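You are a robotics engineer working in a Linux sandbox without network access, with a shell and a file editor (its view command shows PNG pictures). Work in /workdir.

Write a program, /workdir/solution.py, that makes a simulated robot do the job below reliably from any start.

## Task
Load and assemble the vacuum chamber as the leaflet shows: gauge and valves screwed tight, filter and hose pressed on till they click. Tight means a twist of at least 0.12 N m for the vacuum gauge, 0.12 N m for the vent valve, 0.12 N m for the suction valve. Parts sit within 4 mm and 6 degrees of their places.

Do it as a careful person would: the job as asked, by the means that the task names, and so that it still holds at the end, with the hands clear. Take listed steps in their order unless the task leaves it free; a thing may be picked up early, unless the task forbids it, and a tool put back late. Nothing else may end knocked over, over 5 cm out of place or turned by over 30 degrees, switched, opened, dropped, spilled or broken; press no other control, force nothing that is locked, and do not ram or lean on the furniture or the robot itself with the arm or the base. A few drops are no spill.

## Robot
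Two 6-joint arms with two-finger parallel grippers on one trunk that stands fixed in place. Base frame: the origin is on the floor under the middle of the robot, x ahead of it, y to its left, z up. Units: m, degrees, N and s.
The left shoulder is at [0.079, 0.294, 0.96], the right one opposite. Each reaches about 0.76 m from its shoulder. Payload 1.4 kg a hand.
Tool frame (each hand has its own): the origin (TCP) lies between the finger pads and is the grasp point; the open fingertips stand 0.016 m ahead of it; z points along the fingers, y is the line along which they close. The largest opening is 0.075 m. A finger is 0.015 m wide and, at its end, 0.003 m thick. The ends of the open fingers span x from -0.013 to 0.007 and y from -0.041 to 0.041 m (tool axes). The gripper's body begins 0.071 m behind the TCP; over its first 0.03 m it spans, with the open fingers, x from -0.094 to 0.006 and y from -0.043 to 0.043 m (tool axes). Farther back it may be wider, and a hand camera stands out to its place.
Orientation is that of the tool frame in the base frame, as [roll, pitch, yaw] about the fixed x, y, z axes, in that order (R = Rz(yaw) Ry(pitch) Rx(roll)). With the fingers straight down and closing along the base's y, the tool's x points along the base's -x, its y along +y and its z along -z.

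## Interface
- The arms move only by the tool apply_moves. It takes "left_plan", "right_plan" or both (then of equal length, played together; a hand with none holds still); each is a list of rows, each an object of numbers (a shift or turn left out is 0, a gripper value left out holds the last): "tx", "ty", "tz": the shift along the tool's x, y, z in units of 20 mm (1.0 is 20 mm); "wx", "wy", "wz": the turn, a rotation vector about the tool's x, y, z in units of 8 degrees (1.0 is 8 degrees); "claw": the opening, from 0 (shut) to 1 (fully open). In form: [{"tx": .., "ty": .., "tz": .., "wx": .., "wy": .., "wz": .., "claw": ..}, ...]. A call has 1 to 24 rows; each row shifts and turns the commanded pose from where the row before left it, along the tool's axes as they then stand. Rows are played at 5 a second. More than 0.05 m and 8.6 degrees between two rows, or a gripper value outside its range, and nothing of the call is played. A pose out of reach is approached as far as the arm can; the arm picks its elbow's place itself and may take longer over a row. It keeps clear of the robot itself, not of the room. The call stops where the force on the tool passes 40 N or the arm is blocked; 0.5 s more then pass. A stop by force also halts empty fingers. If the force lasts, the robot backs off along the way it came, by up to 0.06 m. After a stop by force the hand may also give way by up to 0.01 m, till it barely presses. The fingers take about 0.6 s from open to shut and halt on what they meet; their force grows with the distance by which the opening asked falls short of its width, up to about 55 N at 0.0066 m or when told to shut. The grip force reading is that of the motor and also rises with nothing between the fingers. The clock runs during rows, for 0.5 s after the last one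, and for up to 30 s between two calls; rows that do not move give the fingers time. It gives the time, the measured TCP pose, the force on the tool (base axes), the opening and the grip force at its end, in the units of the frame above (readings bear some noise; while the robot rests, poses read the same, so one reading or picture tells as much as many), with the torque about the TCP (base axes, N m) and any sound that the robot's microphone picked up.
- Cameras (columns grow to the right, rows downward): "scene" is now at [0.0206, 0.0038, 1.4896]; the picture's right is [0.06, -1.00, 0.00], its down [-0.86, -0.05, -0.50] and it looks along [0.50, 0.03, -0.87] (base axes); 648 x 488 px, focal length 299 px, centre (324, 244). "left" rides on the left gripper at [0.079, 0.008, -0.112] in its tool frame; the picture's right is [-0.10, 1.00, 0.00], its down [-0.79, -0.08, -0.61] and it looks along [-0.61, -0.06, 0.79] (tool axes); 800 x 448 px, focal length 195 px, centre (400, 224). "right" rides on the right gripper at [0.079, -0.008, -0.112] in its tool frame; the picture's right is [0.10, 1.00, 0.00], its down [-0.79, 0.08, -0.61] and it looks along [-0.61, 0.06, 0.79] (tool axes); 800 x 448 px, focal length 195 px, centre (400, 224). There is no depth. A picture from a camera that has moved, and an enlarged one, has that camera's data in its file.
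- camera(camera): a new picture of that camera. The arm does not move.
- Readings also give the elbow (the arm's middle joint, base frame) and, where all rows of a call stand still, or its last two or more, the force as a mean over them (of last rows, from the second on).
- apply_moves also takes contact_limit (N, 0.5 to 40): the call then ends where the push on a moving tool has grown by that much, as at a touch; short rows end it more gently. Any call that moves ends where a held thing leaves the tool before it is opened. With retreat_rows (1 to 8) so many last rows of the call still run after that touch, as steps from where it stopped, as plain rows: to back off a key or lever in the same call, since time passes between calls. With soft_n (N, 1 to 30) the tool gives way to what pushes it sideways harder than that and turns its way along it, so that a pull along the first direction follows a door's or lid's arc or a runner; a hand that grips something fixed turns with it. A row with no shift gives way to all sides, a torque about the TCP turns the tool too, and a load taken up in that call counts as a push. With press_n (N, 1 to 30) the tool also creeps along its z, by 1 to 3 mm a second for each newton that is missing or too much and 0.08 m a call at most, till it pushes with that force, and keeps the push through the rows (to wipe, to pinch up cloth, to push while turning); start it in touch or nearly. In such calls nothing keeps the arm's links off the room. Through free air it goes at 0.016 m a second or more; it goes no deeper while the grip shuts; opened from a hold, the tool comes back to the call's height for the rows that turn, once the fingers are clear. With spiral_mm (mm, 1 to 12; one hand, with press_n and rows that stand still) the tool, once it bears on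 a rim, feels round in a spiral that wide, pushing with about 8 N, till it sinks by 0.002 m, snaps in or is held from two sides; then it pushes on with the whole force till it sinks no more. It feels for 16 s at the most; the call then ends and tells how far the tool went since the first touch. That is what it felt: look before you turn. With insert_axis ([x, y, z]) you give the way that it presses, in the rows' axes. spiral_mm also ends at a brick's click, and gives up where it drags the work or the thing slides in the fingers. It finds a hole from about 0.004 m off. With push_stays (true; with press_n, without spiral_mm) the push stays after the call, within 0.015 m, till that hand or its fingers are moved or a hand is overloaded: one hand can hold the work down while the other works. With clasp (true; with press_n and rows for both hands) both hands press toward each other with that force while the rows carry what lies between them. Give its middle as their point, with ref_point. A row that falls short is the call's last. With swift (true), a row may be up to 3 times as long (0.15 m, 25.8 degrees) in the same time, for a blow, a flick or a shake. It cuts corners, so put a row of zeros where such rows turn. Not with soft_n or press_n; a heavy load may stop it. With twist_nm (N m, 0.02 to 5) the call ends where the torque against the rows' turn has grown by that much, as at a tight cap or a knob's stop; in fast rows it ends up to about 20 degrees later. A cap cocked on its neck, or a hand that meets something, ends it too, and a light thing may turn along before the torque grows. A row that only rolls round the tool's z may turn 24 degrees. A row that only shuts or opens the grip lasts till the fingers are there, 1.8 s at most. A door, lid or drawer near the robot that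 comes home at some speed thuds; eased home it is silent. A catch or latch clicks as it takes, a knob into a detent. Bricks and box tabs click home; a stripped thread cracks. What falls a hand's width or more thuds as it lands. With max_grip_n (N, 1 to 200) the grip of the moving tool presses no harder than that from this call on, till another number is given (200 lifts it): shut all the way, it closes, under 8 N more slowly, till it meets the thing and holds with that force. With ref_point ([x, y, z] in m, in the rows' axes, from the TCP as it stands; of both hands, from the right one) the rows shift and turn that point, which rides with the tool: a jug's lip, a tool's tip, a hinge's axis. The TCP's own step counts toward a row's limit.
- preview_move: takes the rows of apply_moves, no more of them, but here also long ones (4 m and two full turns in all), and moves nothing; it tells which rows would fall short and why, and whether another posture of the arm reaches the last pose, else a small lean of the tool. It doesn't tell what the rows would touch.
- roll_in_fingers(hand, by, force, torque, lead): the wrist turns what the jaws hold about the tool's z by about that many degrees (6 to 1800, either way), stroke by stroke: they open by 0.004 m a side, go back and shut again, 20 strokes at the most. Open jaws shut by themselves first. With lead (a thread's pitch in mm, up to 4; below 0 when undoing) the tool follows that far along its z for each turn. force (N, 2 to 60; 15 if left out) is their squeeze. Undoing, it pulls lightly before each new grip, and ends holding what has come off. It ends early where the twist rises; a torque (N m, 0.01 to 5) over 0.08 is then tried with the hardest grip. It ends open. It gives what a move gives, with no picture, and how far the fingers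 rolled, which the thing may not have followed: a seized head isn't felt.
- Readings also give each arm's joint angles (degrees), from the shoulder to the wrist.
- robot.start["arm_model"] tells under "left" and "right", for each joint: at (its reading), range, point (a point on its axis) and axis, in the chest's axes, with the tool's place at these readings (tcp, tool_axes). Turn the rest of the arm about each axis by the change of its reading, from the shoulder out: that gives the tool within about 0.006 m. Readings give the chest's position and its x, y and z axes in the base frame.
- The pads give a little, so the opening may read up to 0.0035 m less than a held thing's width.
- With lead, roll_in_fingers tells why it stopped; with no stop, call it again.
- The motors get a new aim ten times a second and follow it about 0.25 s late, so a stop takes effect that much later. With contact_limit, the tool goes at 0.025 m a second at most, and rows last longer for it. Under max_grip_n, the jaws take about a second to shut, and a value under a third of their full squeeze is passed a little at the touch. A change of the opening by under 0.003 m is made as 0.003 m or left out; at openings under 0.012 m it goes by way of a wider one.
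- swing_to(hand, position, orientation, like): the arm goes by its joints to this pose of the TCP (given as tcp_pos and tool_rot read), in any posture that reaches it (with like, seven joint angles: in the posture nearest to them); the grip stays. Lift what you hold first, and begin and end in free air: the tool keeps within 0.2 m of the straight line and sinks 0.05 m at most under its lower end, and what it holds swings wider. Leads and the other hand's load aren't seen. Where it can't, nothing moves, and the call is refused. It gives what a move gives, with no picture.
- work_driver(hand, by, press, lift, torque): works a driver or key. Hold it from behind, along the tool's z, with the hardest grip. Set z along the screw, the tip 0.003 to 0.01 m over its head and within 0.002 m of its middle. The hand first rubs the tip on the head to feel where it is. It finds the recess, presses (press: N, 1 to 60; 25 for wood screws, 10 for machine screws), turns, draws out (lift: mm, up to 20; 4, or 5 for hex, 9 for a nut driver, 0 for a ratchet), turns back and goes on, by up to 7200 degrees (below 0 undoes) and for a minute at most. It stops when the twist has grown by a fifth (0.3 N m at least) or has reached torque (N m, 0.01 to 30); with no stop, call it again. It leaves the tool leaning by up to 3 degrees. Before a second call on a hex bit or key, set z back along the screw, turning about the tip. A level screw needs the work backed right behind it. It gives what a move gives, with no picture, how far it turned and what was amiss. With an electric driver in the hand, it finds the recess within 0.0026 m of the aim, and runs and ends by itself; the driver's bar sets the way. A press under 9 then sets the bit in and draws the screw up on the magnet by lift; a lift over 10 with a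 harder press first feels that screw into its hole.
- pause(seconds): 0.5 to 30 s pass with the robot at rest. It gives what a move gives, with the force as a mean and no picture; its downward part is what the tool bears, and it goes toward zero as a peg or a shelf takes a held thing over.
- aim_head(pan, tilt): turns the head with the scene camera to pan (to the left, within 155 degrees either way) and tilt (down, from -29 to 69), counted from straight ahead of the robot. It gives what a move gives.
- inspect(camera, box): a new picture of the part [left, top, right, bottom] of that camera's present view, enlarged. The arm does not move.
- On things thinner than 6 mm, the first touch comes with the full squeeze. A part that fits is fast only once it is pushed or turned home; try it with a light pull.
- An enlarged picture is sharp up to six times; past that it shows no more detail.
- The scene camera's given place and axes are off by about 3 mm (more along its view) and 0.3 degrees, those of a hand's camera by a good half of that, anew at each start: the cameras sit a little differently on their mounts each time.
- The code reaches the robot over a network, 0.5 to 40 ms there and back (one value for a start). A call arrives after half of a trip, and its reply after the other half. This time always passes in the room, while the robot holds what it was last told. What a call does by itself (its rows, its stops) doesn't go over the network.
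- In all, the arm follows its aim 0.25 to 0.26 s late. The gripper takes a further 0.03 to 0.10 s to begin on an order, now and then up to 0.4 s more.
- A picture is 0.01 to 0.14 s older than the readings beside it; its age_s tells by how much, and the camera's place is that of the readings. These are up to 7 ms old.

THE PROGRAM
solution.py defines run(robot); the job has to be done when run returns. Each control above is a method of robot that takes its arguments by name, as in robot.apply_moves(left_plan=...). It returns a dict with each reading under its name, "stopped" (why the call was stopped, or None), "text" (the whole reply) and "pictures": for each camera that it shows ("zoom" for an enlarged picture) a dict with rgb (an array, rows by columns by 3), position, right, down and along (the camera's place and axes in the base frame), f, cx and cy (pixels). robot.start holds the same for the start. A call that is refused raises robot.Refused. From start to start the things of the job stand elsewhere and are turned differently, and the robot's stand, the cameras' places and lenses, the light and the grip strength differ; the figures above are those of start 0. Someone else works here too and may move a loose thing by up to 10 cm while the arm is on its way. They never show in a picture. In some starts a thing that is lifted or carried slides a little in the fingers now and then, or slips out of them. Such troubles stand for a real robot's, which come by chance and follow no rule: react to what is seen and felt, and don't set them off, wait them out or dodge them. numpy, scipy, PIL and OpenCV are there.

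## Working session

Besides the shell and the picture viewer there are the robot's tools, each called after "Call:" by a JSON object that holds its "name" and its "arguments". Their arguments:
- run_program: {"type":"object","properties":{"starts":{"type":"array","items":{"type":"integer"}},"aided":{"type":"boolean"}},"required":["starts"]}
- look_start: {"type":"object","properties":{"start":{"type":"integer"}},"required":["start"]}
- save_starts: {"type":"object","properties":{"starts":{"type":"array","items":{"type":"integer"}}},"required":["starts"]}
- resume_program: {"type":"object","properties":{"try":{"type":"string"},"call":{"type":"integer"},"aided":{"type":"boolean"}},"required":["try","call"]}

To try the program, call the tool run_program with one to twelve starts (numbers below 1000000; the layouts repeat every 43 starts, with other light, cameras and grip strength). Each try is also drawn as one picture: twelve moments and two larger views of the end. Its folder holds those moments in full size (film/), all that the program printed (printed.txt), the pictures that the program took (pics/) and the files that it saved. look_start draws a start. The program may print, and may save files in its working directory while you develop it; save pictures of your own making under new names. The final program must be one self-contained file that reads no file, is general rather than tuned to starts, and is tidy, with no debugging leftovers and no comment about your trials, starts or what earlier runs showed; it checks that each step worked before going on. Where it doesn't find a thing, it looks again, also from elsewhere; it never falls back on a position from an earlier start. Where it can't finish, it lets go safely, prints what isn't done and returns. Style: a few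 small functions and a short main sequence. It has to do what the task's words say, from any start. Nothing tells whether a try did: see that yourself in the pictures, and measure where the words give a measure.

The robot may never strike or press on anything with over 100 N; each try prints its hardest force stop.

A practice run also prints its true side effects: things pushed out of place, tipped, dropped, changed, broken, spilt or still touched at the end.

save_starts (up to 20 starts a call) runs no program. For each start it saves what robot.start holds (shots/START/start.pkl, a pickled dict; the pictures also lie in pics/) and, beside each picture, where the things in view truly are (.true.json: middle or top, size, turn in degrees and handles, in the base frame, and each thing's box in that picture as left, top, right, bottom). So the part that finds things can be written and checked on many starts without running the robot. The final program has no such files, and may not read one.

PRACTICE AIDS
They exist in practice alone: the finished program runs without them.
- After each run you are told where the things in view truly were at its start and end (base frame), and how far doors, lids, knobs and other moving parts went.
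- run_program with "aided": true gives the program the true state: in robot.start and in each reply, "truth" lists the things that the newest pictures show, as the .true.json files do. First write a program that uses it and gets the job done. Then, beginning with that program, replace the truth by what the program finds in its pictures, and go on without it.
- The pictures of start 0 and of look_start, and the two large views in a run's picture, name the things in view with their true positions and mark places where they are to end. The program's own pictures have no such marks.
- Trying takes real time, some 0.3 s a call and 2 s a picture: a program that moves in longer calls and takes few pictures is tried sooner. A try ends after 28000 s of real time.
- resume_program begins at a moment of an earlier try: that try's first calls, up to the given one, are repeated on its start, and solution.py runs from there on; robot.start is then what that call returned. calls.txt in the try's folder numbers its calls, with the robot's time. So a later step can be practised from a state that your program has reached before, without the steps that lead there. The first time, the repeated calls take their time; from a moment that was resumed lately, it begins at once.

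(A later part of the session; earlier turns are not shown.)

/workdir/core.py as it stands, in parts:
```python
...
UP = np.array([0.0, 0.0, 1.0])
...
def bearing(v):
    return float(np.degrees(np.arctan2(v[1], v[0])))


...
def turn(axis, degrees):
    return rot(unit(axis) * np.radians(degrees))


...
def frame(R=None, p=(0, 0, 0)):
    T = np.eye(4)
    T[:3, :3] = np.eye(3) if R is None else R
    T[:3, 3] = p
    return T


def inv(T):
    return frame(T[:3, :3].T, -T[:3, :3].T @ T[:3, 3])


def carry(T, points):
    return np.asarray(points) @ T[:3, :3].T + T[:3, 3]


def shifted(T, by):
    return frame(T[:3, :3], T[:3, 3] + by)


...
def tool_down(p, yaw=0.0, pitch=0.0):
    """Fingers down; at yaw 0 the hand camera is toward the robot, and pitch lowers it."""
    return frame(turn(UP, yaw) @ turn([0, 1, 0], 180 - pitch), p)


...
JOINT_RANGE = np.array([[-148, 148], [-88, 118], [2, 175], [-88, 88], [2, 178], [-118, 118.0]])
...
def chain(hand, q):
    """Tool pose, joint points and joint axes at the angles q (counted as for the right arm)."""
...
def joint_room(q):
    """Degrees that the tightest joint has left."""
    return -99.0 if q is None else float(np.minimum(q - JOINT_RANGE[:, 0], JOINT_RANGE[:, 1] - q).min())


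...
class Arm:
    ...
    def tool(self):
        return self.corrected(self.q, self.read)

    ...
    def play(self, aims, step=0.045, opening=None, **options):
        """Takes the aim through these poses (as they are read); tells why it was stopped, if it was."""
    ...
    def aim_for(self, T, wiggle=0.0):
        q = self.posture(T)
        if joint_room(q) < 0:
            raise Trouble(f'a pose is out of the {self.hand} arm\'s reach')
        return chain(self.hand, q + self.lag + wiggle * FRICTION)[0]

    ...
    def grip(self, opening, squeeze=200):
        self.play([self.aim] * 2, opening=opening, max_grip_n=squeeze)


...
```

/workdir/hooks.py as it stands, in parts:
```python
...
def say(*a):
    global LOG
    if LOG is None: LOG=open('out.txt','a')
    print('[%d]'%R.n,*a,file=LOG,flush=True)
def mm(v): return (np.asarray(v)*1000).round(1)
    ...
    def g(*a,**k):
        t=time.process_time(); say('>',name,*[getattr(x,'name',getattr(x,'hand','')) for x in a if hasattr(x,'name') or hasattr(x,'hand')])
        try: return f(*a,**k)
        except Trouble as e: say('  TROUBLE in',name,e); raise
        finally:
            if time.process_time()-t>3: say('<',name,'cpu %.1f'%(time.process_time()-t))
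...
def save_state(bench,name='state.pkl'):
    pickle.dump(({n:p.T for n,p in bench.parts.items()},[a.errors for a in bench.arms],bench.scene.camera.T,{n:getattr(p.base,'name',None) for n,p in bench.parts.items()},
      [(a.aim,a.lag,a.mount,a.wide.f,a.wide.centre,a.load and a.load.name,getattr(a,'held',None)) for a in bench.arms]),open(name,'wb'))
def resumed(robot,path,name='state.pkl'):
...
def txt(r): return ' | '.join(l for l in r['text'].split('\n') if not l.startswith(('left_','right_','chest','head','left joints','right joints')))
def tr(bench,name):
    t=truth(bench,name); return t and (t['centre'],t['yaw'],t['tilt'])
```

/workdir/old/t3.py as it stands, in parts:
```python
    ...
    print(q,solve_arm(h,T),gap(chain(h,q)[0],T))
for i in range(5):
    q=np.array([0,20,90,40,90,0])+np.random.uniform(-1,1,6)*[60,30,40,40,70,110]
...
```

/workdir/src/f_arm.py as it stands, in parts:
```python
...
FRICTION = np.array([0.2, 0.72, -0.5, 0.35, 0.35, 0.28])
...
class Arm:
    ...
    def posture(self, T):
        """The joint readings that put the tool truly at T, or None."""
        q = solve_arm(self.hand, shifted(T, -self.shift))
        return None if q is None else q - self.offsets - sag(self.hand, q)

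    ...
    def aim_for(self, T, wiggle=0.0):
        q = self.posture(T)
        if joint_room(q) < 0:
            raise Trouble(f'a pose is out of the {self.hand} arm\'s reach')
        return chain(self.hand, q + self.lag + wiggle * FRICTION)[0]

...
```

```bash
cd /workdir; cat src/h_find.py src/i_job.py
```

```text
# ---------------------------------------------------------------- finding the parts

def likeness(maps):
    """For each colour, how much each pixel looks like it (0 to 1)."""
    grey = (np.abs(maps[..., 1:]) < 0.25).all(-1)
    maps = maps - (np.median(maps[grey], axis=0) if grey.any() else 0)
    return {name: np.float32(np.exp(-0.5 * (((maps - mean) / width) ** 2).sum(-1)))
            for name, (mean, width) in COLOURS.items() if width}


def paint(picture, part, T, origin, pitch, size):
    """Which colour the part would show in each cell of a grid over the picture."""
    names, labels = list(COLOURS), np.zeros((size, size), np.uint8)
    for solid in sorted(part.solids, key=lambda s: -length(carry(T, s.corners.mean(0)) - picture.camera.p) * (s.corners.max() < 0.05) - (s.corners.max() >= 0.05) * 9):
        cells = (picture.project(carry(T, solid.corners)) - origin) / pitch
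        cv2.fillConvexPoly(labels, cv2.convexHull(np.int32(cells * 16)), names.index(solid.colour), shift=4)
    return labels


def match(picture, part, centre, turns, reach):
    """Score and pose of the best match of the part's colours within reach of centre, among these orientations."""
    cell = part.radius / 30
    picture = picture.reduced(centre, 2 / cell)
    half, wide = 38, 38 + int(reach / cell)
    middle, pitch = picture.project(centre), cell * picture.scale(centre)
    like = likeness(picture.sample(middle + pitch * np.stack(np.meshgrid(*[np.arange(-wide, wide + 1)] * 2), -1)))
    colours = {solid.colour for solid in part.solids} & set(like)
    best = -np.inf, None
    for R in turns:
        labels = paint(picture, part, frame(R, centre - R @ part.pivot), middle - half * pitch, pitch, 2 * half + 1)
        scores = sum(cv2.matchTemplate(like[c] - 0.25, np.float32(labels == list(COLOURS).index(c)), cv2.TM_CCORR) for c in colours)
        _, score, _, place = cv2.minMaxLoc(scores)
        if score > best[0]:
            point = picture.camera.p + picture.rays(middle + pitch * (np.array(place) + half - wide)) * length(centre - picture.camera.p)
            best = score, frame(R, point - R @ part.pivot)
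    return best


def resting_turns(part):
    """The orientations in which a part may lie."""
    spins = part.spins[::4] if len(part.spins) > 4 else [0]
    return [turn(UP, yaw) @ turn([0, 1, 0], tilt) @ turn(UP, spin)
            for tilt in part.rests for yaw in (range(0, 360, 12) if tilt % 180 else [0]) for spin in spins]


def spin_to_fit(picture, part, blockers=(), within=180):
    """Turns a part about its axis to where its edges agree best with the picture."""
    start, small = part.T, picture.reduced(part.middle, 60 / part.radius)

    def score(spin):
        part.T = spun(start, spin)
        return Outline(small, part, blockers).agreement()
    part.T = spun(start, max([s for s in part.spins if abs(wrap(s, len(part.spins) * part.spins.step)) <= within], key=score))


def put_down(picture, part, height):
    """Slides a part along the line of sight till its lowest point is at that height."""
    sight = part.middle - picture.camera.p
    part.T = shifted(part.T, sight * (height - part.hull[:, 2].min()) / sight[2])


def doubt_of(part, sideways=5, height=3):
    level = part.rests == (0,)
    return spread(0.5 if level else 12, 12 if len(part.spins) > 1 or not level else 0, sideways, height)


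def find(bench, part):
    """Finds a part in the head's camera."""
    centre, yaw = bench.hint(part)
    part.T = frame(turn(UP, yaw), centre - part.pivot)
    picture = bench.glance(centre + 0.7 * part.radius * np.array(list(product((-1, 1), repeat=3))))
    if part.rests != (0,):
        part.T = match(picture, part, centre, resting_turns(part), 0.01)[1]
        fit([picture], [part], {part: doubt_of(part)}, reaches=(3, 1.5))
        spin_to_fit(picture, part) if len(part.spins) > 1 else None
    else:
        part.T[2, 3] = TABLE
    fit([picture], [part], {part: doubt_of(part, 5, 2)}, bench.blockers())
    return picture


def survey(bench):
    """Finds everything on the bench."""
    bench.robot.aim_head(pan=0, tilt=60)
    bench.scene = Picture.of(bench.robot.camera(camera='scene')['pictures']['scene'])
    big = [part for part in bench.parts.values() if part.rests == (0,)]
    pictures = [find(bench, part) for part in big]
    for part, picture in zip(big, pictures):
        put_down(picture, part, TABLE + part.corners[:, 2].min())
        part.T, picture.camera = frame(turn(UP, bearing(part.T[:3, 0])), part.p), bench.scene.camera
    doubts = {bench.scene.camera: spread(0.3, 0.3, 3, 5), **{part: doubt_of(part, 5, 0) * [0, 0, 1, 1, 1, 0] for part in big}}
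    fit(pictures, big, doubts, reaches=(2.5, 1.2))
    for part in bench.parts.values():
        if part not in big:
            find(bench, part)


def wrist_guess(arm, picture, parts, blockers):
    """Offsets of the wrist's joints that bring the parts' outlines near to the picture's edges."""
    outlines = [Outline(picture, part, blockers) for part in parts]
    points, normals, contrast = [np.vstack(x)[::3] for x in zip(*((o.points(), o.normals(), unit(o.contrast)) for o in outlines))]
    coarse = picture.reduced(points.mean(0), picture.scale(points.mean(0)) / 3)

    def score(offsets):
        arm.set_errors(np.r_[0, 0, 0, offsets, np.zeros(9)])
        picture.camera.T = arm.tool @ arm.eye
        pixels = coarse.project(points)[None]
        return np.tanh(3 * ((coarse.sample(pixels + 0.6 * normals) - coarse.sample(pixels - 0.6 * normals))[0] * contrast).sum(1)).sum()
    score(max(product(np.arange(-6, 6.1, 1.2), repeat=3), key=score))


def calibrate(bench, arm):
    """Learns the arm's errors from how its camera sees the large parts."""
    parts, sightings, side = [part for part in bench.known() if part.rests == (0,)], [], -SIDE[arm.hand]

    def misfit(errors):
        arm.set_errors(errors * ERROR_SPREAD)
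        misses = [errors]
        for q, read, points, seen in sightings:
            local = carry(inv(arm.corrected(q, read) @ arm.eye), points)
            misses.append(np.cross(local, unit(seen)).ravel() / 0.001 * (6 / len(points)) ** 0.5)
        return np.concatenate(misses)

    for x, y, yaw, pitch in ((0.42, 0.14, 25, 15), (0.42, 0.1, 95, 5), (0.45, 0.08, 35, 40), (0.42, 0.16, -50, 5)):
        travel(bench, arm, tool_down([x, -side * y, TABLE + 0.18], side * yaw, pitch))
        picture, hand = arm.look(), arm.bodies()[:1]
        if not sightings:
            wrist_guess(arm, picture, parts, [*hand, *parts])
        fit([picture], parts, {picture.camera: spread(1, 1, 5, 5)}, arm.bodies()[:1], (10, 5, 2.5))
        outlines = [o for o in (Outline(picture, part, [*hand, *parts]) for part in parts) if o.agreement() > 0.4]
        if len(outlines) > 1:
            points = np.vstack([o.points()[::8] for o in outlines])
            sightings.append((arm.q, arm.read, points, carry(inv(picture.camera.T), points)))
            misfit(least_squares(misfit, arm.errors / ERROR_SPREAD, diff_step=1e-3, x_scale=1.0).x)
    if len(sightings) < 2:
        raise Trouble(f'the {arm.hand} camera does not see the parts')
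    park(bench, arm)
# ---------------------------------------------------------------- taking and placing

def inspect_part(bench, arm, part):
    """Measures a lying part with the hand's camera."""
    picture, blockers = arm.look(part.middle + (part.hull - part.middle) * (1 + 0.012 / part.radius)), bench.blockers()
    before = part.T
    fit([picture], [part], {part: doubt_of(part)}, blockers, (8, 4, 2))
    if len(part.spins) > 1 and part.rests != (0,):
        spin_to_fit(picture, part, blockers)
    fit([picture], [part], {part: doubt_of(part, 3)}, blockers, (2, 1, 0.5))
    if agreement(picture, part, blockers) < 0.35:
        part.T = before
        raise Trouble(f'the {part.name} is not where it was')


def hover_over(part, grasp):
    """The tool's pose over a grasp, with the fingertips clear of the part."""
    T = part.T @ grasp.pose
    return shifted(T, UP * max(0.025, part.hull[:, 2].max() + 0.026 - T[2, 3]))


def take(bench, part, plan):
    """Picks a part up by the grasp that plan chooses from those on offer; gives the goal that goes with it."""
    grasp, goal = plan(grasps(bench, part, bench.arms))
    arm, over = grasp.arm, hover_over(part, grasp)
    park(bench, *(other for other in bench.arms if other is not arm))
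    travel(bench, arm, shifted(over, 0.01 * UP), grasp.opening)
    inspect_part(bench, arm, part)
    grasp, goal = plan(grasps(bench, part, [arm], lambda T: gap(T, over)[1] < 10) or grasps(bench, part, [arm]))
    if gap(hover_over(part, grasp), over)[1] > 15:
        travel(bench, arm, shifted(hover_over(part, grasp), 0.01 * UP), grasp.opening)
        inspect_part(bench, arm, part)
    arm.creep(hover_over(part, grasp), 0.0015)
    arm.line(part.T @ grasp.pose, 0.005, opening=grasp.opening, contact_limit=12)
    arm.grip(0, part.squeeze)
    arm.load, arm.held = part, inv(arm.tool) @ part.T
    arm.line(shifted(arm.tool, HOVER * UP), 0.012)
    if abs(arm.width - grasp.width + 0.002) > 0.005:
        let_go(arm, grasp.opening)
        raise Trouble(f'the fingers missed the {part.name}')
    return arm, goal


def let_go(arm, opening):
    if arm.load:
        arm.load.T, arm.load = arm.tool @ arm.held, None
    arm.grip(opening)
    arm.lag = LAG.copy()


def measure(bench, arm, bases):
    """Measures the part in the hand and the parts that it goes on."""
    part = arm.load
    part.T = arm.tool @ arm.held
    blockers = bench.blockers()
    close = arm.look(part.hull)
    fit([close], [part], {part: spread(5, 8 if len(part.spins) > 1 else 0, 3, 3)}, blockers, (6, 3, 1.5))
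    if len(part.spins) > 1 and part.rests != (0,):
        spin_to_fit(close, part, blockers, 45)
    fit([close], [part], {part: spread(3, 5 if len(part.spins) > 1 else 0, 2, 2)}, blockers, (2, 1, 0.5))
    arm.held = inv(arm.tool) @ part.T
    wide = arm.look(np.vstack([base.hull for base in bases]))
    fit([wide], bases, {base: doubt_of(base, 3, 2) for base in bases}, blockers, (5, 2.5, 1.2))
    return agreement(close, part, blockers), agreement(wide, bases[0], blockers)


def line_up(bench, arm, bases, place, heights):
    """Brings the part in the hand exactly over its place, a function of the bases' poses."""
    travel(bench, arm, shifted(place(), heights[0] * UP) @ inv(arm.held))
    measure(bench, arm, bases)
    for _ in range(3):
        arm.creep(shifted(place(), heights[1] * UP) @ inv(arm.held), 0.0008, arm.held[:3, 3])
        measure(bench, arm, bases)
        if length(flat(arm.load.p - place()[:3, 3])) < 0.001 and angle(arm.load.axis, UP) < 1.5:
            return


def seat(bench, part, bases, offset, heights, keyed=False):
    """Sets a part into its place, offset from the first of the bases."""
    def place(turned):
        return frame(turn(UP, bearing(turned[:3, 0])), carry(bases[0].T, offset[:3, 3]))
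    goals = [(spun(bases[0].T @ offset, spin), 0) for spin in keyed or range(0, 360, 15)]
    arm, goal = take(bench, part, lambda options: best_move(bench, options, goals))
    line_up(bench, arm, bases, lambda: place(goal), heights)
    arm.line(shifted(place(goal), -0.002 * UP) @ inv(arm.held), 0.004)
    say(part.name, 'short by', mm((arm.tool @ arm.held)[:3, 3] - place(goal)[:3, 3]), arm.force)
    let_go(arm, arm.width + 0.011)
    arm.line(shifted(arm.tool, max(heights[0] - 0.02, 0.04) * UP), 0.015)
    part.T, part.base = place(goal), bases[0]
```

```bash
cd /workdir; cat hooks.py x1.py x3.py off.py build.py cl.py
```

```text
import sys, time, os, traceback; sys.path.insert(0,'/workdir/src')
import dev
LOG=None; R=None
def say(*a):
    global LOG
    if LOG is None: LOG=open('out.txt','a')
    print('[%d]'%R.n,*a,file=LOG,flush=True)
def mm(v): return (np.asarray(v)*1000).round(1)
_agreement=agreement; _fit=fit
NF=[0]
def fit(pictures,bodies,doubts,blockers=(),reaches=(5,2.5,1.2,0.6)):
    before=[b.T for b in doubts]; O=_fit(pictures,bodies,doubts,blockers,reaches)
    if len(pictures)<3 and reaches[-1]<=2.5 and not (len(reaches)==3 and reaches[-1] in (2,1.5)):
      for p in pictures:
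        os_=[Outline(p,b,[*blockers,*bodies]) for b in bodies]; NF[0]+=1
        name='f%03d_%03d_%s.jpg'%(R.n,NF[0],getattr(bodies[0],'name','x').replace(' ','_')); cv2.imwrite(name,dev.draw(p,os_,gain=min(2.5,110/np.median(p.rgb))),[1,80])
        say('   fit',name,[round(_agreement(p,b,[*blockers,*bodies]),2) for b in bodies],[(mm(b.p-T[:3,3]).tolist(),round(float(gap(b.T,T)[1]),1)) for b,T in zip(doubts,before)])
    return O
def traced(name):
    f=globals()[name]
    def g(*a,**k):
        t=time.process_time(); say('>',name,*[getattr(x,'name',getattr(x,'hand','')) for x in a if hasattr(x,'name') or hasattr(x,'hand')])
        try: return f(*a,**k)
        except Trouble as e: say('  TROUBLE in',name,e); raise
        finally:
            if time.process_time()-t>3: say('<',name,'cpu %.1f'%(time.process_time()-t))
    globals()[name]=g
TRUE={'pot':'chamber pot','carrier':'cup carrier','first cup':'silicone cup','second cup':'silicone cup','gasket':'rim gasket','lid':'chamber lid','gauge':'vacuum gauge','filter':'air filter','coupler':'hose coupler','holder':'fittings holder'}
def truth(bench,name,fresh=True):
    T=bench.robot.camera(camera='scene')['truth'] if fresh or not hasattr(bench,'truths') else bench.truths; bench.truths=T
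    L=[t for t in T if t['name']==TRUE.get(name,name)] or ([] if fresh or name!='holder' else [t for t in bench.robot.start['truth'] if t['name']==TRUE.get(name,name)])
    return L[name=='second cup'] if len(L)>(name=='second cup') else None
def hint(bench,part):
    t=truth(bench,part.name,False); return np.array(t['centre']),t['yaw']
Bench.hint=hint
def tell(bench,*names):
    truth(bench,'pot')
    for n in names:
        t=truth(bench,n,False); p=bench.parts[n]
        say('TRUTH',n,t and (t['centre'],t['yaw'],t['tilt']),'est',p.middle.round(4),round(bearing(p.T[:3,0])),round(angle(p.axis,UP)))
def start(robot):
    global R
    R=dev.Log(robot); return R

_measure=measure
def measure(bench,arm,bases):
    r=_measure(bench,arm,bases); T=R.last.get('truth') or []
    near=lambda b:min([np.array(t['centre']) for t in T if t['name']==TRUE.get(b.name,b.name)] or [np.zeros(3)],key=lambda c:length(c-b.middle))
    a,b=arm.load,bases[0]; mid=lambda p:carry(p.T,[*p.pivot[:2],p.corners[:,2].max()/2])
    say('   MEASURED rel',mm(mid(a)-mid(b)),'error',mm(mid(a)-mid(b)-near(a)+near(b)),'tilt %.1f'%angle(a.axis,UP)); return r
import pickle
def save_state(bench,name='state.pkl'):
    pickle.dump(({n:p.T for n,p in bench.parts.items()},[a.errors for a in bench.arms],bench.scene.camera.T,{n:getattr(p.base,'name',None) for n,p in bench.parts.items()},
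      [(a.aim,a.lag,a.mount,a.wide.f,a.wide.centre,a.load and a.load.name,getattr(a,'held',None)) for a in bench.arms]),open(name,'wb'))
def resumed(robot,path,name='state.pkl'):
    st=pickle.load(open('/workdir/runs/'+path+'/'+name,'rb')); first=dev.pics('/workdir/runs/'+path)[:3] if 0 else None
    r=start(robot); s0=pickle.load(open('/workdir/shots/%s/start.pkl'%path.split('start')[1],'rb'))
    now=r.pause(seconds=0.5); keep=r.start; r.start=s0; bench=Bench(r); r.start={**s0,**{k:v for k,v in keep.items() if k=='truth'}}
    for a,e in zip(bench.arms,st[1]): a.note(now); a.aim=a.read; a.set_errors(e)
    for n,T in st[0].items(): bench.parts[n].T=T
    if len(st)>3:
        for n,b in st[3].items(): bench.parts[n].base=b and bench.parts[b]
        for a,x in zip(bench.arms,st[4]):
            a.aim,a.lag=x[:2]; a.load=x[5] and bench.parts[x[5]]; a.held=x[6]
    bench.scene=Picture.of(r.camera(camera='scene')['pictures']['scene']); bench.scene.camera.T=st[2]
    return bench
def txt(r): return ' | '.join(l for l in r['text'].split('\n') if not l.startswith(('left_','right_','chest','head','left joints','right joints')))
def tr(bench,name):
    t=truth(bench,name); return t and (t['centre'],t['yaw'],t['tilt'])
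def again(bench,part,f):
    for k in range(3):
        try: return f()
        except Trouble as e:
            say('RETRY',part.name,e)
            for a in bench.arms:
                if a.load:
                    a.load=None; a.grip(0.05)
            park(bench); truth(bench,'pot'); find(bench,part)
def run(robot):
    bench=Bench(start(robot)); P=bench.parts
    park(bench); survey(bench); tell(bench,*P)
    for arm in bench.arms:
        calibrate(bench,arm); say(arm.hand,arm.errors[:6].round(2),mm(arm.errors[6:9]),np.degrees(arm.errors[9:12]).round(2),mm(arm.errors[12:]))
    pot=P['pot']; P['carrier'].squeeze=55
    try:
        again(bench,P['carrier'],lambda:seat(bench,P['carrier'],[pot],at(0,0,6),(0.125,0.085),keyed=(0,180))); park(bench); tell(bench,'pot','carrier')
        for n,x in (('first cup',42),('second cup',-42)):
            c=P['carrier']; x=42 if (n=='first cup')==(c.T[1,0]*(P['first cup'].p[1]-P['second cup'].p[1])>0) else -42
            again(bench,P[n],lambda:seat(bench,P[n],[c,pot],at(x,0,3.8),(0.1,0.018))); park(bench); tell(bench,'pot','carrier',n)
        again(bench,P['gasket'],lambda:seat(bench,P['gasket'],[pot],at(0,0,74.5),(0.055,0.016))); park(bench); tell(bench,'pot','gasket')
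        again(bench,P['lid'],lambda:seat(bench,P['lid'],[P['gasket'],pot],at(0,0,9),(0.05,0.012),keyed=(bearing(pot.T[:3,0])-bearing(P['gasket'].T[:3,0]),))); park(bench); tell(bench,'pot','gasket','lid')
    except Exception: say(traceback.format_exc()); print(traceback.format_exc()[-600:])
    import pickle; pickle.dump(({n:p.T for n,p in P.items()},[a.errors for a in bench.arms],bench.scene.camera.T),open('state.pkl','wb'))
def run(robot):
    bench=resumed(robot,'017_start4'); P=bench.parts; lid=P['lid']; arm=bench.arms[1]; part=P['vent valve']
    part.T=arm.corrected(*[(solve_arm('right',arm.aim),arm.aim)][0])@arm.held; part.T=frame(turn(UP,bearing(part.T[:3,0])),carry(lid.T,[0.0485,-0.028,0.0255])); arm.load=None; arm.lag=LAG.copy()
    arm.aim=arm.read
    def st(tag): say(tag,tr(bench,part.name),tr(bench,'lid'),'F',arm.force,'M',arm.reply['right_moment'],'w',arm.width,'tcp',mm(carry(inv(lid.T),arm.tool[:3,3])),arm.q.round(),txt(arm.reply))
    try:
        G=[g for g in grasps(bench,part,[arm]) if g.pose[2,2]<-0.999]
        say([(round(bearing(-(part.T@g.pose)[:3,0])),round(g.cost,2),round(arm.posture(part.T@g.pose)[5])) for g in G])
        g=min(G,key=lambda g:abs(arm.posture(part.T@g.pose)[5]))
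        travel(bench,arm,shifted(hover_over(part,g),0.01*UP),0.045); inspect_part(bench,arm,part)
        say('part in lid',mm(carry(inv(lid.T),part.p)),angle(part.axis,UP)); part.T=frame(turn(UP,bearing(part.T[:3,0])),part.p)
        arm.creep(hover_over(part,g),0.001); arm.line(part.T@g.pose,0.005,contact_limit=12); st('at')
        save_state(bench); say('SAVED')
        for k in range(6):
            arm.note(bench.robot.roll_in_fingers(hand='right',by=270,force=20,torque=0.2,lead=1.5)); st('roll')
    except Exception: say(traceback.format_exc()); print(traceback.format_exc()[-600:])
"""offline bench from a run's state"""
import sys,pickle,time; sys.path.insert(0,'/workdir/src')
from core import *; import dev
class Fake:
    def __init__(s,start): s.start=start
def offline(path,name='state.pkl'):
    st=pickle.load(open('runs/'+path+'/'+name,'rb')); bench=Bench(Fake(pickle.load(open('shots/%s/start.pkl'%path.split('start')[1],'rb'))))
    for a,e in zip(bench.arms,st[1]): a.set_errors(e)
    for n,T in st[0].items(): bench.parts[n].T=T
    return bench
import sys,glob
core='\n\n'.join(open(f).read().rstrip('\n')+'\n' for f in sorted(glob.glob('/workdir/src/[a-z]_*.py')))
open('/workdir/core.py','w').write(core)
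tail=''.join('\n\n'+open('/workdir/'+f).read() for f in sys.argv[1:])
open('/workdir/solution.py','w').write(core+tail)
import sys; sys.path.insert(0,'/workdir/src')
from dev import *
L=load(sys.argv[1]); a=int(sys.argv[2]) if len(sys.argv)>2 else 0; b=int(sys.argv[3]) if len(sys.argv)>3 else 9999
for e in L:
    if not a<=e['n']<=b or e['call'] in('inspect','camera','start'): continue
    A=e['args']; r=e['reply']; h=A.get('hand') or ('left' if 'left_plan' in A else 'right'); rows=A.get(h+'_plan',[])
    o={k:(np.round(v,2).tolist() if isinstance(v,list) else v) for k,v in A.items() if 'plan' not in k and k!='hand'}
    print(e['n'],e['call'][:5],h[0],len(rows),'claw %.2f'%rows[-1]['claw'] if rows and 'claw' in rows[-1] else '',o or '','t',r['time_s'],r[h+'_tcp_pos'],'w',r[h+'_width'],'g',r[h+'_grip_force'],'F',r[h+'_wrist_force'],'Mz',r[h+'_moment'][2],r['stopped'] or '',
      *[l for l in r['text'].split('\n') if not l.startswith(('left_','right_','time_s','chest','head','left joints','right joints')) and l!=r['stopped']])
```

```bash
cd /workdir; cat runs/018_start4/out.txt | head -20; python - <<'E'
import re
s=open('src/f_arm.py').read()
s=s.replace("""        return chain(self.hand, q + self.lag + wiggle * FRICTION)[0]""","""        return chain(self.hand, np.clip(q + self.lag + wiggle * FRICTION, *JOINT_RANGE.T))[0]""")
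s=s.replace("""        for k in range(6):
            top = shifted(goal, rise * UP)
""","""        top = next((T for T in (shifted(goal, share * rise * UP) for share in (1, 0.6, 0.3)) if joint_room(self.posture(T)) > 0), goal)
        for k in range(6):
""")
open('src/f_arm.py','w').write(s)
s=open('x3.py').read()
s=s.replace("g=min(G,key=lambda g:abs(arm.posture(part.T@g.pose)[5]))","g=G[0]")
s=s.replace("part.T=frame(turn(UP,bearing(part.T[:3,0])),part.p)","lid.T; part.T=frame(turn(UP,bearing(part.T[:3,0])),part.p)")
s=s.replace("range(6)","range(5)")
open('x3.py','w').write(s)
E
python build.py hooks.py x3.py
```

```text
[2] [(135, np.float64(0.0), -77), (150, np.float64(0.0), -92), (-45, np.float64(0.0), 91), (-30, np.float64(0.06), 77), (120, np.float64(0.11), -62), (-15, np.float64(0.19), 62), (-60, np.float64(0.23), 107), (105, np.float64(0.25), -48), (165, np.float64(0.28), -107), (0, np.float64(0.32), 48), (90, np.float64(0.38), -34), (15, np.float64(0.44), 34), (75, np.float64(0.48), -20), (30, np.float64(0.53), 21), (60, np.float64(0.55), -7), (45, np.float64(0.56), 7)]
[4]    fit f004_001_vent_valve.jpg [0.63] [([0.3, 0.6, -2.1], 1.4)]
[4] part in lid [ 45.7 -27.8  22.1] 0.8543128534236588
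[4] Traceback (most recent call last):
  File "solution.py", line 1150, in run
    arm.creep(hover_over(part,g),0.001); arm.line(part.T@g.pose,0.005,contact_limit=12); st('at')
    ~~~~~~~~~^^^^^^^^^^^^^^^^^^^^^^^^^^
  File "solution.py", line 655, in creep
    wiggle = [self.aim_for(top, size * (-1) ** n) for n, size in enumerate(np.linspace(3, 0.6, 8))]
              ~~~~~~~~~~~~^^^^^^^^^^^^^^^^^^^^^^^
  File "solution.py", line 644, in aim_for
    raise Trouble(f'a pose is out of the {self.hand} arm\'s reach')
<run_path>.Trouble: a pose is out of the right arm's reach
```

Call:
{"name": "resume_program", "arguments": {"try": "runs/017_start4", "call": 210, "aided": true}}

```text
start 4: the program ran to its end; ended at 681 s after 25 calls; force stops 0; side effects: none; picture: runs/019_start4/film.png
truly, at the start (base frame, m): chamber pot middle [0.382, 0.069, 0.782], turned -90.0 degrees; cup carrier middle [0.328, 0.263, 0.774], turned -79.0 degrees; silicone cup middle [0.277, 0.427, 0.769], turned -133.0 degrees; silicone cup middle [0.254, 0.037, 0.769], turned 107.0 degrees; rim gasket middle [0.524, 0.311, 0.747], turned -89.0 degrees; chamber lid middle [0.362, -0.164, 0.76], turned -93.0 degrees; vacuum gauge middle [0.56, -0.333, 0.764], turned 44.0 degrees; vent valve middle [0.586, -0.044, 0.75], turned -18.0 degrees; suction valve middle [0.598, -0.14, 0.75], turned 50.0 degrees; air filter middle [0.584, -0.205, 0.749], turned 95.0 degrees; hose coupler middle [0.405, 0.435, 0.763], turned -90.0 degrees; fittings holder middle [0.507, -0.174, 0.752], turned -88.0 degrees; vacuum hose middle [0.649, 0.395, 0.754]
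truly, at the end (base frame, m): chamber pot middle [0.382, 0.069, 0.782], turned -90.0 degrees; cup carrier middle [0.38, 0.07, 0.78], turned -90.0 degrees; silicone cup middle [0.379, 0.111, 0.779], turned 16.0 degrees; silicone cup middle [0.38, 0.028, 0.779], turned 89.0 degrees; rim gasket middle [0.382, 0.07, 0.821], turned -59.0 degrees; chamber lid middle [0.383, 0.07, 0.842], turned -89.0 degrees; vent valve middle [0.354, 0.02, 0.874], turned -45.0 degrees; suction valve middle [0.598, -0.14, 0.75], turned 50.0 degrees; hose coupler middle [0.405, 0.435, 0.763], turned -90.0 degrees; fittings holder middle [0.507, -0.174, 0.752], turned -88.0 degrees; leaflet middle [0.756, -0.037, 0.873], turned -88.0 degrees
```

```bash
cd /workdir; cat runs/$(ls runs|tail -1)/out.txt
```

```text
[2] [(135, np.float64(0.0), -77), (150, np.float64(0.0), -92), (-45, np.float64(0.0), 91), (-30, np.float64(0.06), 77), (120, np.float64(0.11), -62), (-15, np.float64(0.19), 62), (-60, np.float64(0.23), 107), (105, np.float64(0.25), -48), (165, np.float64(0.28), -107), (0, np.float64(0.32), 48), (90, np.float64(0.38), -34), (15, np.float64(0.44), 34), (75, np.float64(0.48), -20), (30, np.float64(0.53), 21), (60, np.float64(0.55), -7), (45, np.float64(0.56), 7)]
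[4]    fit f004_001_vent_valve.jpg [0.65] [([0.1, 0.2, -0.6], 0.8)]
[4] part in lid [ 48.3 -28.2  23.3] 1.2853329449998987
[10] at ([0.353, 0.022, 0.874], 135.0, 0) ([0.38, 0.069, 0.842], -91.0, 0) F [0.6 0.1 1.1] M [-0.01, 0.02, 0.03] w 0.0448 tcp [ 47.9 -29.   59.7] [ 54.  37.  76.  64.  90. -77.] time_s: 376.0
[10] SAVED
[13] roll ([0.35, 0.02, 0.874], -47.0, 0) ([0.38, 0.069, 0.842], -91.0, 0) F [-1.1 -0.4  0.2] M [-0.02, 0.01, 0.01] w 0.0263 tcp [ 53.3 -30.3  47.4] [ 43.  33.  86.  60.  91. 118.] time_s: 408.0 | fingers rolled: 183.0 | strokes: 5 | stopped: the arm has no room for the strokes
[16] roll ([0.351, 0.02, 0.874], -47.0, 0) ([0.38, 0.069, 0.842], -90.0, 0) F [-1.8  0.1  4.7] M [-0.04, -0.02, -0.08] w 0.0747 tcp [ 58.6 -41.9  34.8] [ 42.  34.  89.  59.  87. 117.] time_s: 494.1 | fingers rolled: 2.0 | strokes: 3
[19] roll ([0.351, 0.02, 0.874], -46.0, 0) ([0.381, 0.069, 0.842], -90.0, 0) F [0.8 1.8 0.9] M [0.09, -0.13, -0.01] w 0.0289 tcp [ 56.4 -25.6  33.1] [ 41.  34.  88.  57.  89. 117.] time_s: 527.6 | fingers rolled: 3.0 | strokes: 3 | stopped: the arm has no room for the strokes
[22] roll ([0.352, 0.02, 0.874], -47.0, 0) ([0.381, 0.069, 0.842], -90.0, 0) F [ 0.1 -0.5 -0.2] M [-0.01, -0.01, 0.02] w 0.0751 tcp [ 54.8 -24.1  42.3] [ 41.  36.  83.  60.  89. 103.] time_s: 602.7 | fingers rolled: 2.0 | strokes: 2
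[25] roll ([0.354, 0.02, 0.874], -45.0, 0) ([0.383, 0.07, 0.842], -89.0, 0) F [ 0.6 -0.7  0.2] M [-0.01, 0.04, 0.03] w 0.0751 tcp [ 55.5 -22.8  40.1] [ 41.  34.  87.  58.  88. 118.] time_s: 681.1 | fingers rolled: 3.0 | strokes: 3
```

View /workdir/runs/019_start4/film.png

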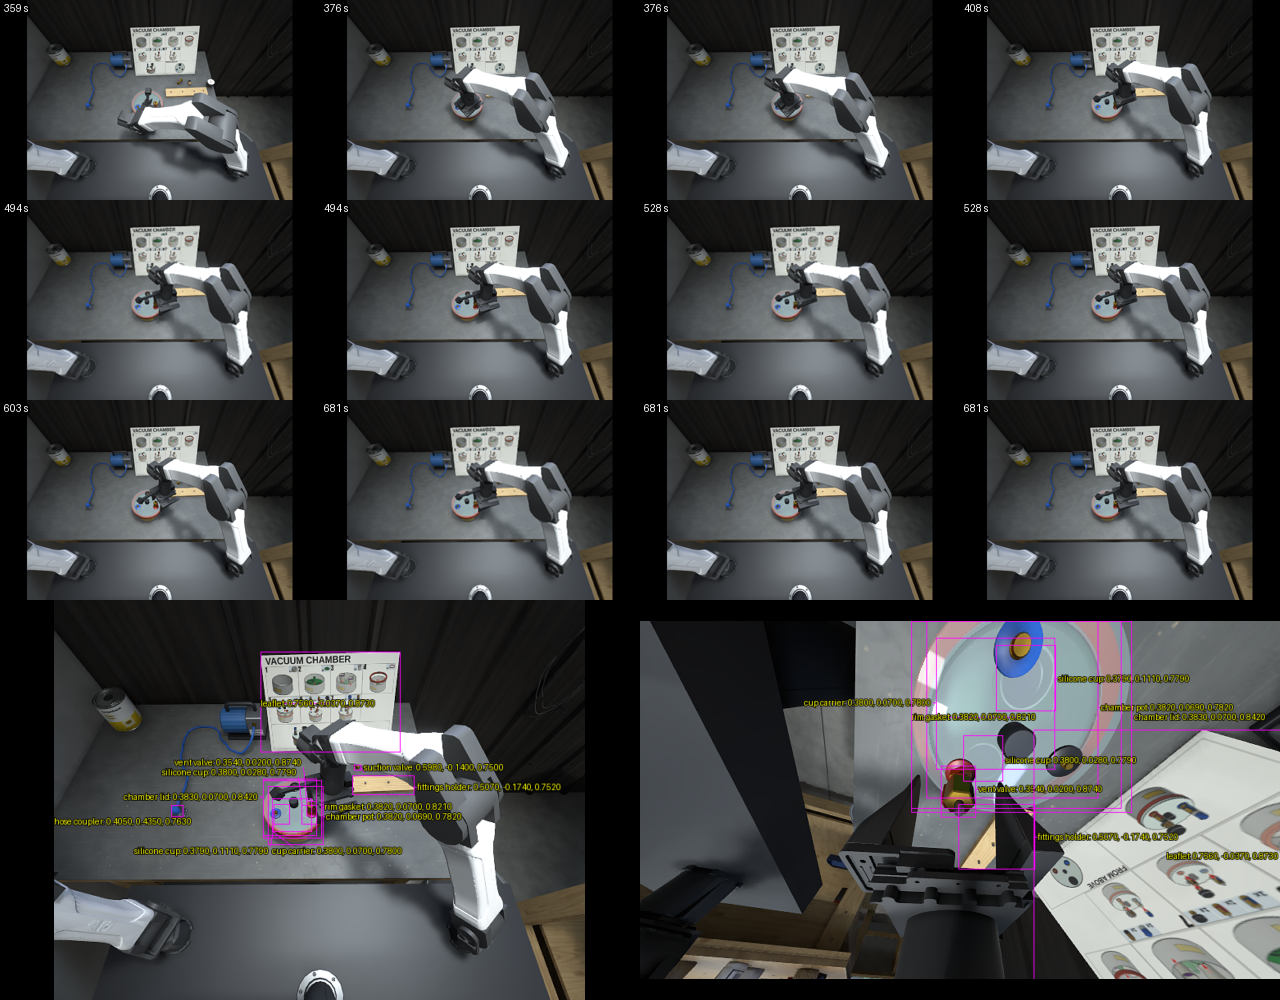

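```bash
cd /workdir; ls runs/019_start4 runs/019_start4/film runs/019_start4/pics| head -70; python cl.py runs/019_start4 8 30; cat src/dev.py
```

```text
runs/019_start4:
calls.txt
f004_001_vent_valve.jpg
film
film.png
log.pkl
out.txt
pics
printed.txt
solution.py
state.pkl

runs/019_start4/film:
00_359s.png
01_376s.png
02_376s.png
03_408s.png
04_494s.png
05_494s.png
06_528s.png
07_528s.png
08_603s.png
09_681s.png
10_681s.png
11_681s.png

runs/019_start4/pics:
250_zoom.json
250_zoom.png
252_scene.json
252_scene.png
254_zoom.json
254_zoom.png
259_scene.json
259_scene.png
260_scene.json
260_scene.png
263_scene.json
263_scene.png
264_scene.json
264_scene.png
267_scene.json
267_scene.png
268_scene.json
268_scene.png
271_scene.json
271_scene.png
272_scene.json
272_scene.png
275_scene.json
275_scene.png
276_scene.json
276_scene.png
279_scene.json
279_scene.png
280_scene.json
280_scene.png
8 apply r 10  {'contact_limit': 12} t 376.0 [0.3476, 0.0221, 0.8854] w 0.0448 g 0.1 F [0.6, 0.1, 1.1] Mz 0.03 
11 roll_ r 0  {'by': 270, 'force': 20, 'torque': 0.2, 'lead': 1.5} t 408.0 [0.3527, 0.0193, 0.8734] w 0.0263 g 16.0 F [-1.1, -0.4, 0.2] Mz 0.01 the arm has no room for the strokes fingers rolled: 183.0 strokes: 5 stopped: the arm has no room for the strokes
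14 roll_ r 0  {'by': 270, 'force': 20, 'torque': 0.2, 'lead': 1.5} t 494.1 [0.341, 0.0139, 0.8602] w 0.0747 g 0.2 F [-1.8, 0.1, 4.7] Mz -0.08  fingers rolled: 2.0 strokes: 3
17 roll_ r 0  {'by': 270, 'force': 20, 'torque': 0.2, 'lead': 1.5} t 527.6 [0.3576, 0.016, 0.8589] w 0.0289 g 16.3 F [0.8, 1.8, 0.9] Mz -0.01 the arm has no room for the strokes fingers rolled: 3.0 strokes: 3 stopped: the arm has no room for the strokes
20 roll_ r 0  {'by': 270, 'force': 20, 'torque': 0.2, 'lead': 1.5} t 602.7 [0.3587, 0.0181, 0.868] w 0.0751 g 0.1 F [0.1, -0.5, -0.2] Mz 0.02  fingers rolled: 2.0 strokes: 2
23 roll_ r 0  {'by': 270, 'force': 20, 'torque': 0.2, 'lead': 1.5} t 681.1 [0.3604, 0.0168, 0.8661] w 0.0751 g 0.1 F [0.6, -0.7, 0.2] Mz 0.03  fingers rolled: 3.0 strokes: 3
"""development helpers: logging proxy"""
import pickle, time, numpy as np
np.set_printoptions(precision=4,suppress=True,linewidth=170)
class Log:
    def __init__(self, robot):
        self._r=robot; self.start=robot.start; self.Refused=robot.Refused; self.n=0; self.npic=0
        self.f=open('log.pkl','wb'); self.tag=''
        self._dump('start',{},robot.start)
    def _dump(self,name,k,r):
        c={a:b for a,b in r.items() if a!='pictures'}
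        c['pictures']={a:{x:y for x,y in b.items() if x!='rgb'} for a,b in r.get('pictures',{}).items()}
        pickle.dump(dict(n=self.n,call=name,args=k,reply=c,npic=self.npic,tag=self.tag,real=time.time()),self.f); self.f.flush()
    def __getattr__(self,name):
        fn=getattr(self._r,name)
        def call(**k):
            r=fn(**k); self.n+=1; self.last=r
            if r.get('pictures'): self.npic+=1
            self._dump(name,k,r); return r
        return call
def load(path):
    out=[]
    with open(path+'/log.pkl','rb') as f:
        while True:
            try: out.append(pickle.load(f))
            except EOFError: return out
def pics(path):
    import cv2,glob
    files=sorted(glob.glob(path+'/pics/*.png'),key=lambda f:int(f.split('/')[-1].split('_')[0])); out=[]; last=None
    byk={}
    for f in files: byk.setdefault(f.split('_')[-1][:-4],[]).append(f)
    L=load(path)
    need={}
    for e in L:
        for c in e['reply']['pictures']: need[c]=need.get(c,0)+1
    for c in byk: byk[c]=byk[c][max(0,len(byk[c])-need.get(c,0)):]
    for e in L:
        if 'left_tcp_pos' in e['reply']: last=e['reply']
        for c,p in e['reply']['pictures'].items():
            if not byk.get(c): continue
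            f=byk[c].pop(0)
            out.append(dict(p,rgb=cv2.imread(f)[:,:,::-1].copy(),n=e['n'],tag=e['tag'],cam=e['args'].get('camera',c),kind=c,state=last,file=f,truth=e['reply'].get('truth')))
    return out
def draw(pic,outlines,scale=1,gain=1.0):
    import cv2
    im=cv2.convertScaleAbs(cv2.resize(np.ascontiguousarray(pic.rgb[:,:,::-1]),None,fx=scale,fy=scale,interpolation=cv2.INTER_CUBIC),alpha=gain)
    for o in outlines:
        if o.picture is not pic or not len(o.local): continue
        off,cl=o.offsets(3)
        for (u,v),f,c in zip((o.pixels()+0.5)*scale-0.5,off,cl):
            cv2.circle(im,(int(u*16),int(v*16)),14,(0,255,0) if abs(f)<1.3 and c>0.3 else (255,0,255),-1,cv2.LINE_AA,4)
    return im
```

```bash
cd /workdir; tail -22 runs/019_start4/calls.txt | cut -c1-150; cat > x3.py <<'E'
def run(robot):
    bench=resumed(robot,'019_start4'); P=bench.parts; lid=P['lid']; arm=bench.arms[1]; part=P['vent valve']
    def st(tag): 
        r=arm.reply; say(tag,tr(bench,part.name),tr(bench,'lid'),'F',arm.force,'M',r['right_moment'],'w',arm.width,r['right_grip_force'],'tcp',mm(carry(inv(lid.T),arm.tool[:3,3])),'yaw',round(bearing(-arm.tool[:3,0]),1),arm.q.round(),txt(r))
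    try:
        stud=carry(lid.T,[0.0485,-0.028,0.056])
        ok=[y for y in range(-180,180,5) if joint_room(arm.posture(tool_down(stud,y)))>4]; say(ok)
        yaw=135
        for k in range(8):
            arm.grip(0,25); st('gripped')
            for a,b in ((yaw,yaw-90),(yaw-90,yaw-180)):
                stop=arm.play([arm.aim_for(tool_down(stud,y)) for y in np.linspace(a,b,13)],twist_nm=0.15); st('turned')
                if stop: break
            if stop: break
            arm.grip(0.045)
            arm.play([arm.aim_for(tool_down(stud,y)) for y in np.linspace(yaw-180,yaw,24)]); st('back')
        save_state(bench); say('SAVED')
    except Exception: say(traceback.format_exc()); print(traceback.format_exc()[-600:])
E
python build.py hooks.py x3.py
```

```text
214 362.6 s inspect
215 366.4 s apply_moves
216 369.9 s apply_moves
217 373.4 s apply_moves
218 376.0 s apply_moves
219 376.0 s camera
220 376.0 s camera
221 408.0 s roll_in_fingers
222 408.0 s camera
223 408.1 s camera
224 494.1 s roll_in_fingers
225 494.1 s camera
226 494.1 s camera
227 527.6 s roll_in_fingers
228 527.6 s camera
229 527.7 s camera
230 602.7 s roll_in_fingers
231 602.7 s camera
232 602.7 s camera
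233 681.1 s roll_in_fingers
234 681.1 s camera
235 681.1 s camera
```

Call:
{"name": "resume_program", "arguments": {"try": "runs/019_start4", "call": 218, "aided": true}}

```text
start 4: the program ran to its end; ended at 473 s after 86 calls; force stops 0; side effects: vc vent is still touched; picture: runs/020_start4/film.png
truly, at the start (base frame, m): chamber pot middle [0.382, 0.069, 0.782], turned -90.0 degrees; cup carrier middle [0.328, 0.263, 0.774], turned -79.0 degrees; silicone cup middle [0.277, 0.427, 0.769], turned -133.0 degrees; silicone cup middle [0.254, 0.037, 0.769], turned 107.0 degrees; rim gasket middle [0.524, 0.311, 0.747], turned -89.0 degrees; chamber lid middle [0.362, -0.164, 0.76], turned -93.0 degrees; vacuum gauge middle [0.56, -0.333, 0.764], turned 44.0 degrees; vent valve middle [0.586, -0.044, 0.75], turned -18.0 degrees; suction valve middle [0.598, -0.14, 0.75], turned 50.0 degrees; air filter middle [0.584, -0.205, 0.749], turned 95.0 degrees; hose coupler middle [0.405, 0.435, 0.763], turned -90.0 degrees; fittings holder middle [0.507, -0.174, 0.752], turned -88.0 degrees; vacuum hose middle [0.649, 0.395, 0.754]
truly, at the end (base frame, m): chamber pot middle [0.382, 0.069, 0.782], turned -90.0 degrees; cup carrier middle [0.38, 0.07, 0.78], turned -90.0 degrees; silicone cup middle [0.379, 0.111, 0.779], turned 16.0 degrees; silicone cup middle [0.38, 0.028, 0.779], turned 89.0 degrees; rim gasket middle [0.382, 0.069, 0.821], turned -63.0 degrees; chamber lid middle [0.383, 0.069, 0.842], turned -103.0 degrees; vent valve middle [0.346, 0.028, 0.87], turned 126.0 degrees; hose coupler middle [0.405, 0.435, 0.763], turned -90.0 degrees; leaflet middle [0.756, -0.037, 0.873], turned -88.0 degrees
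```

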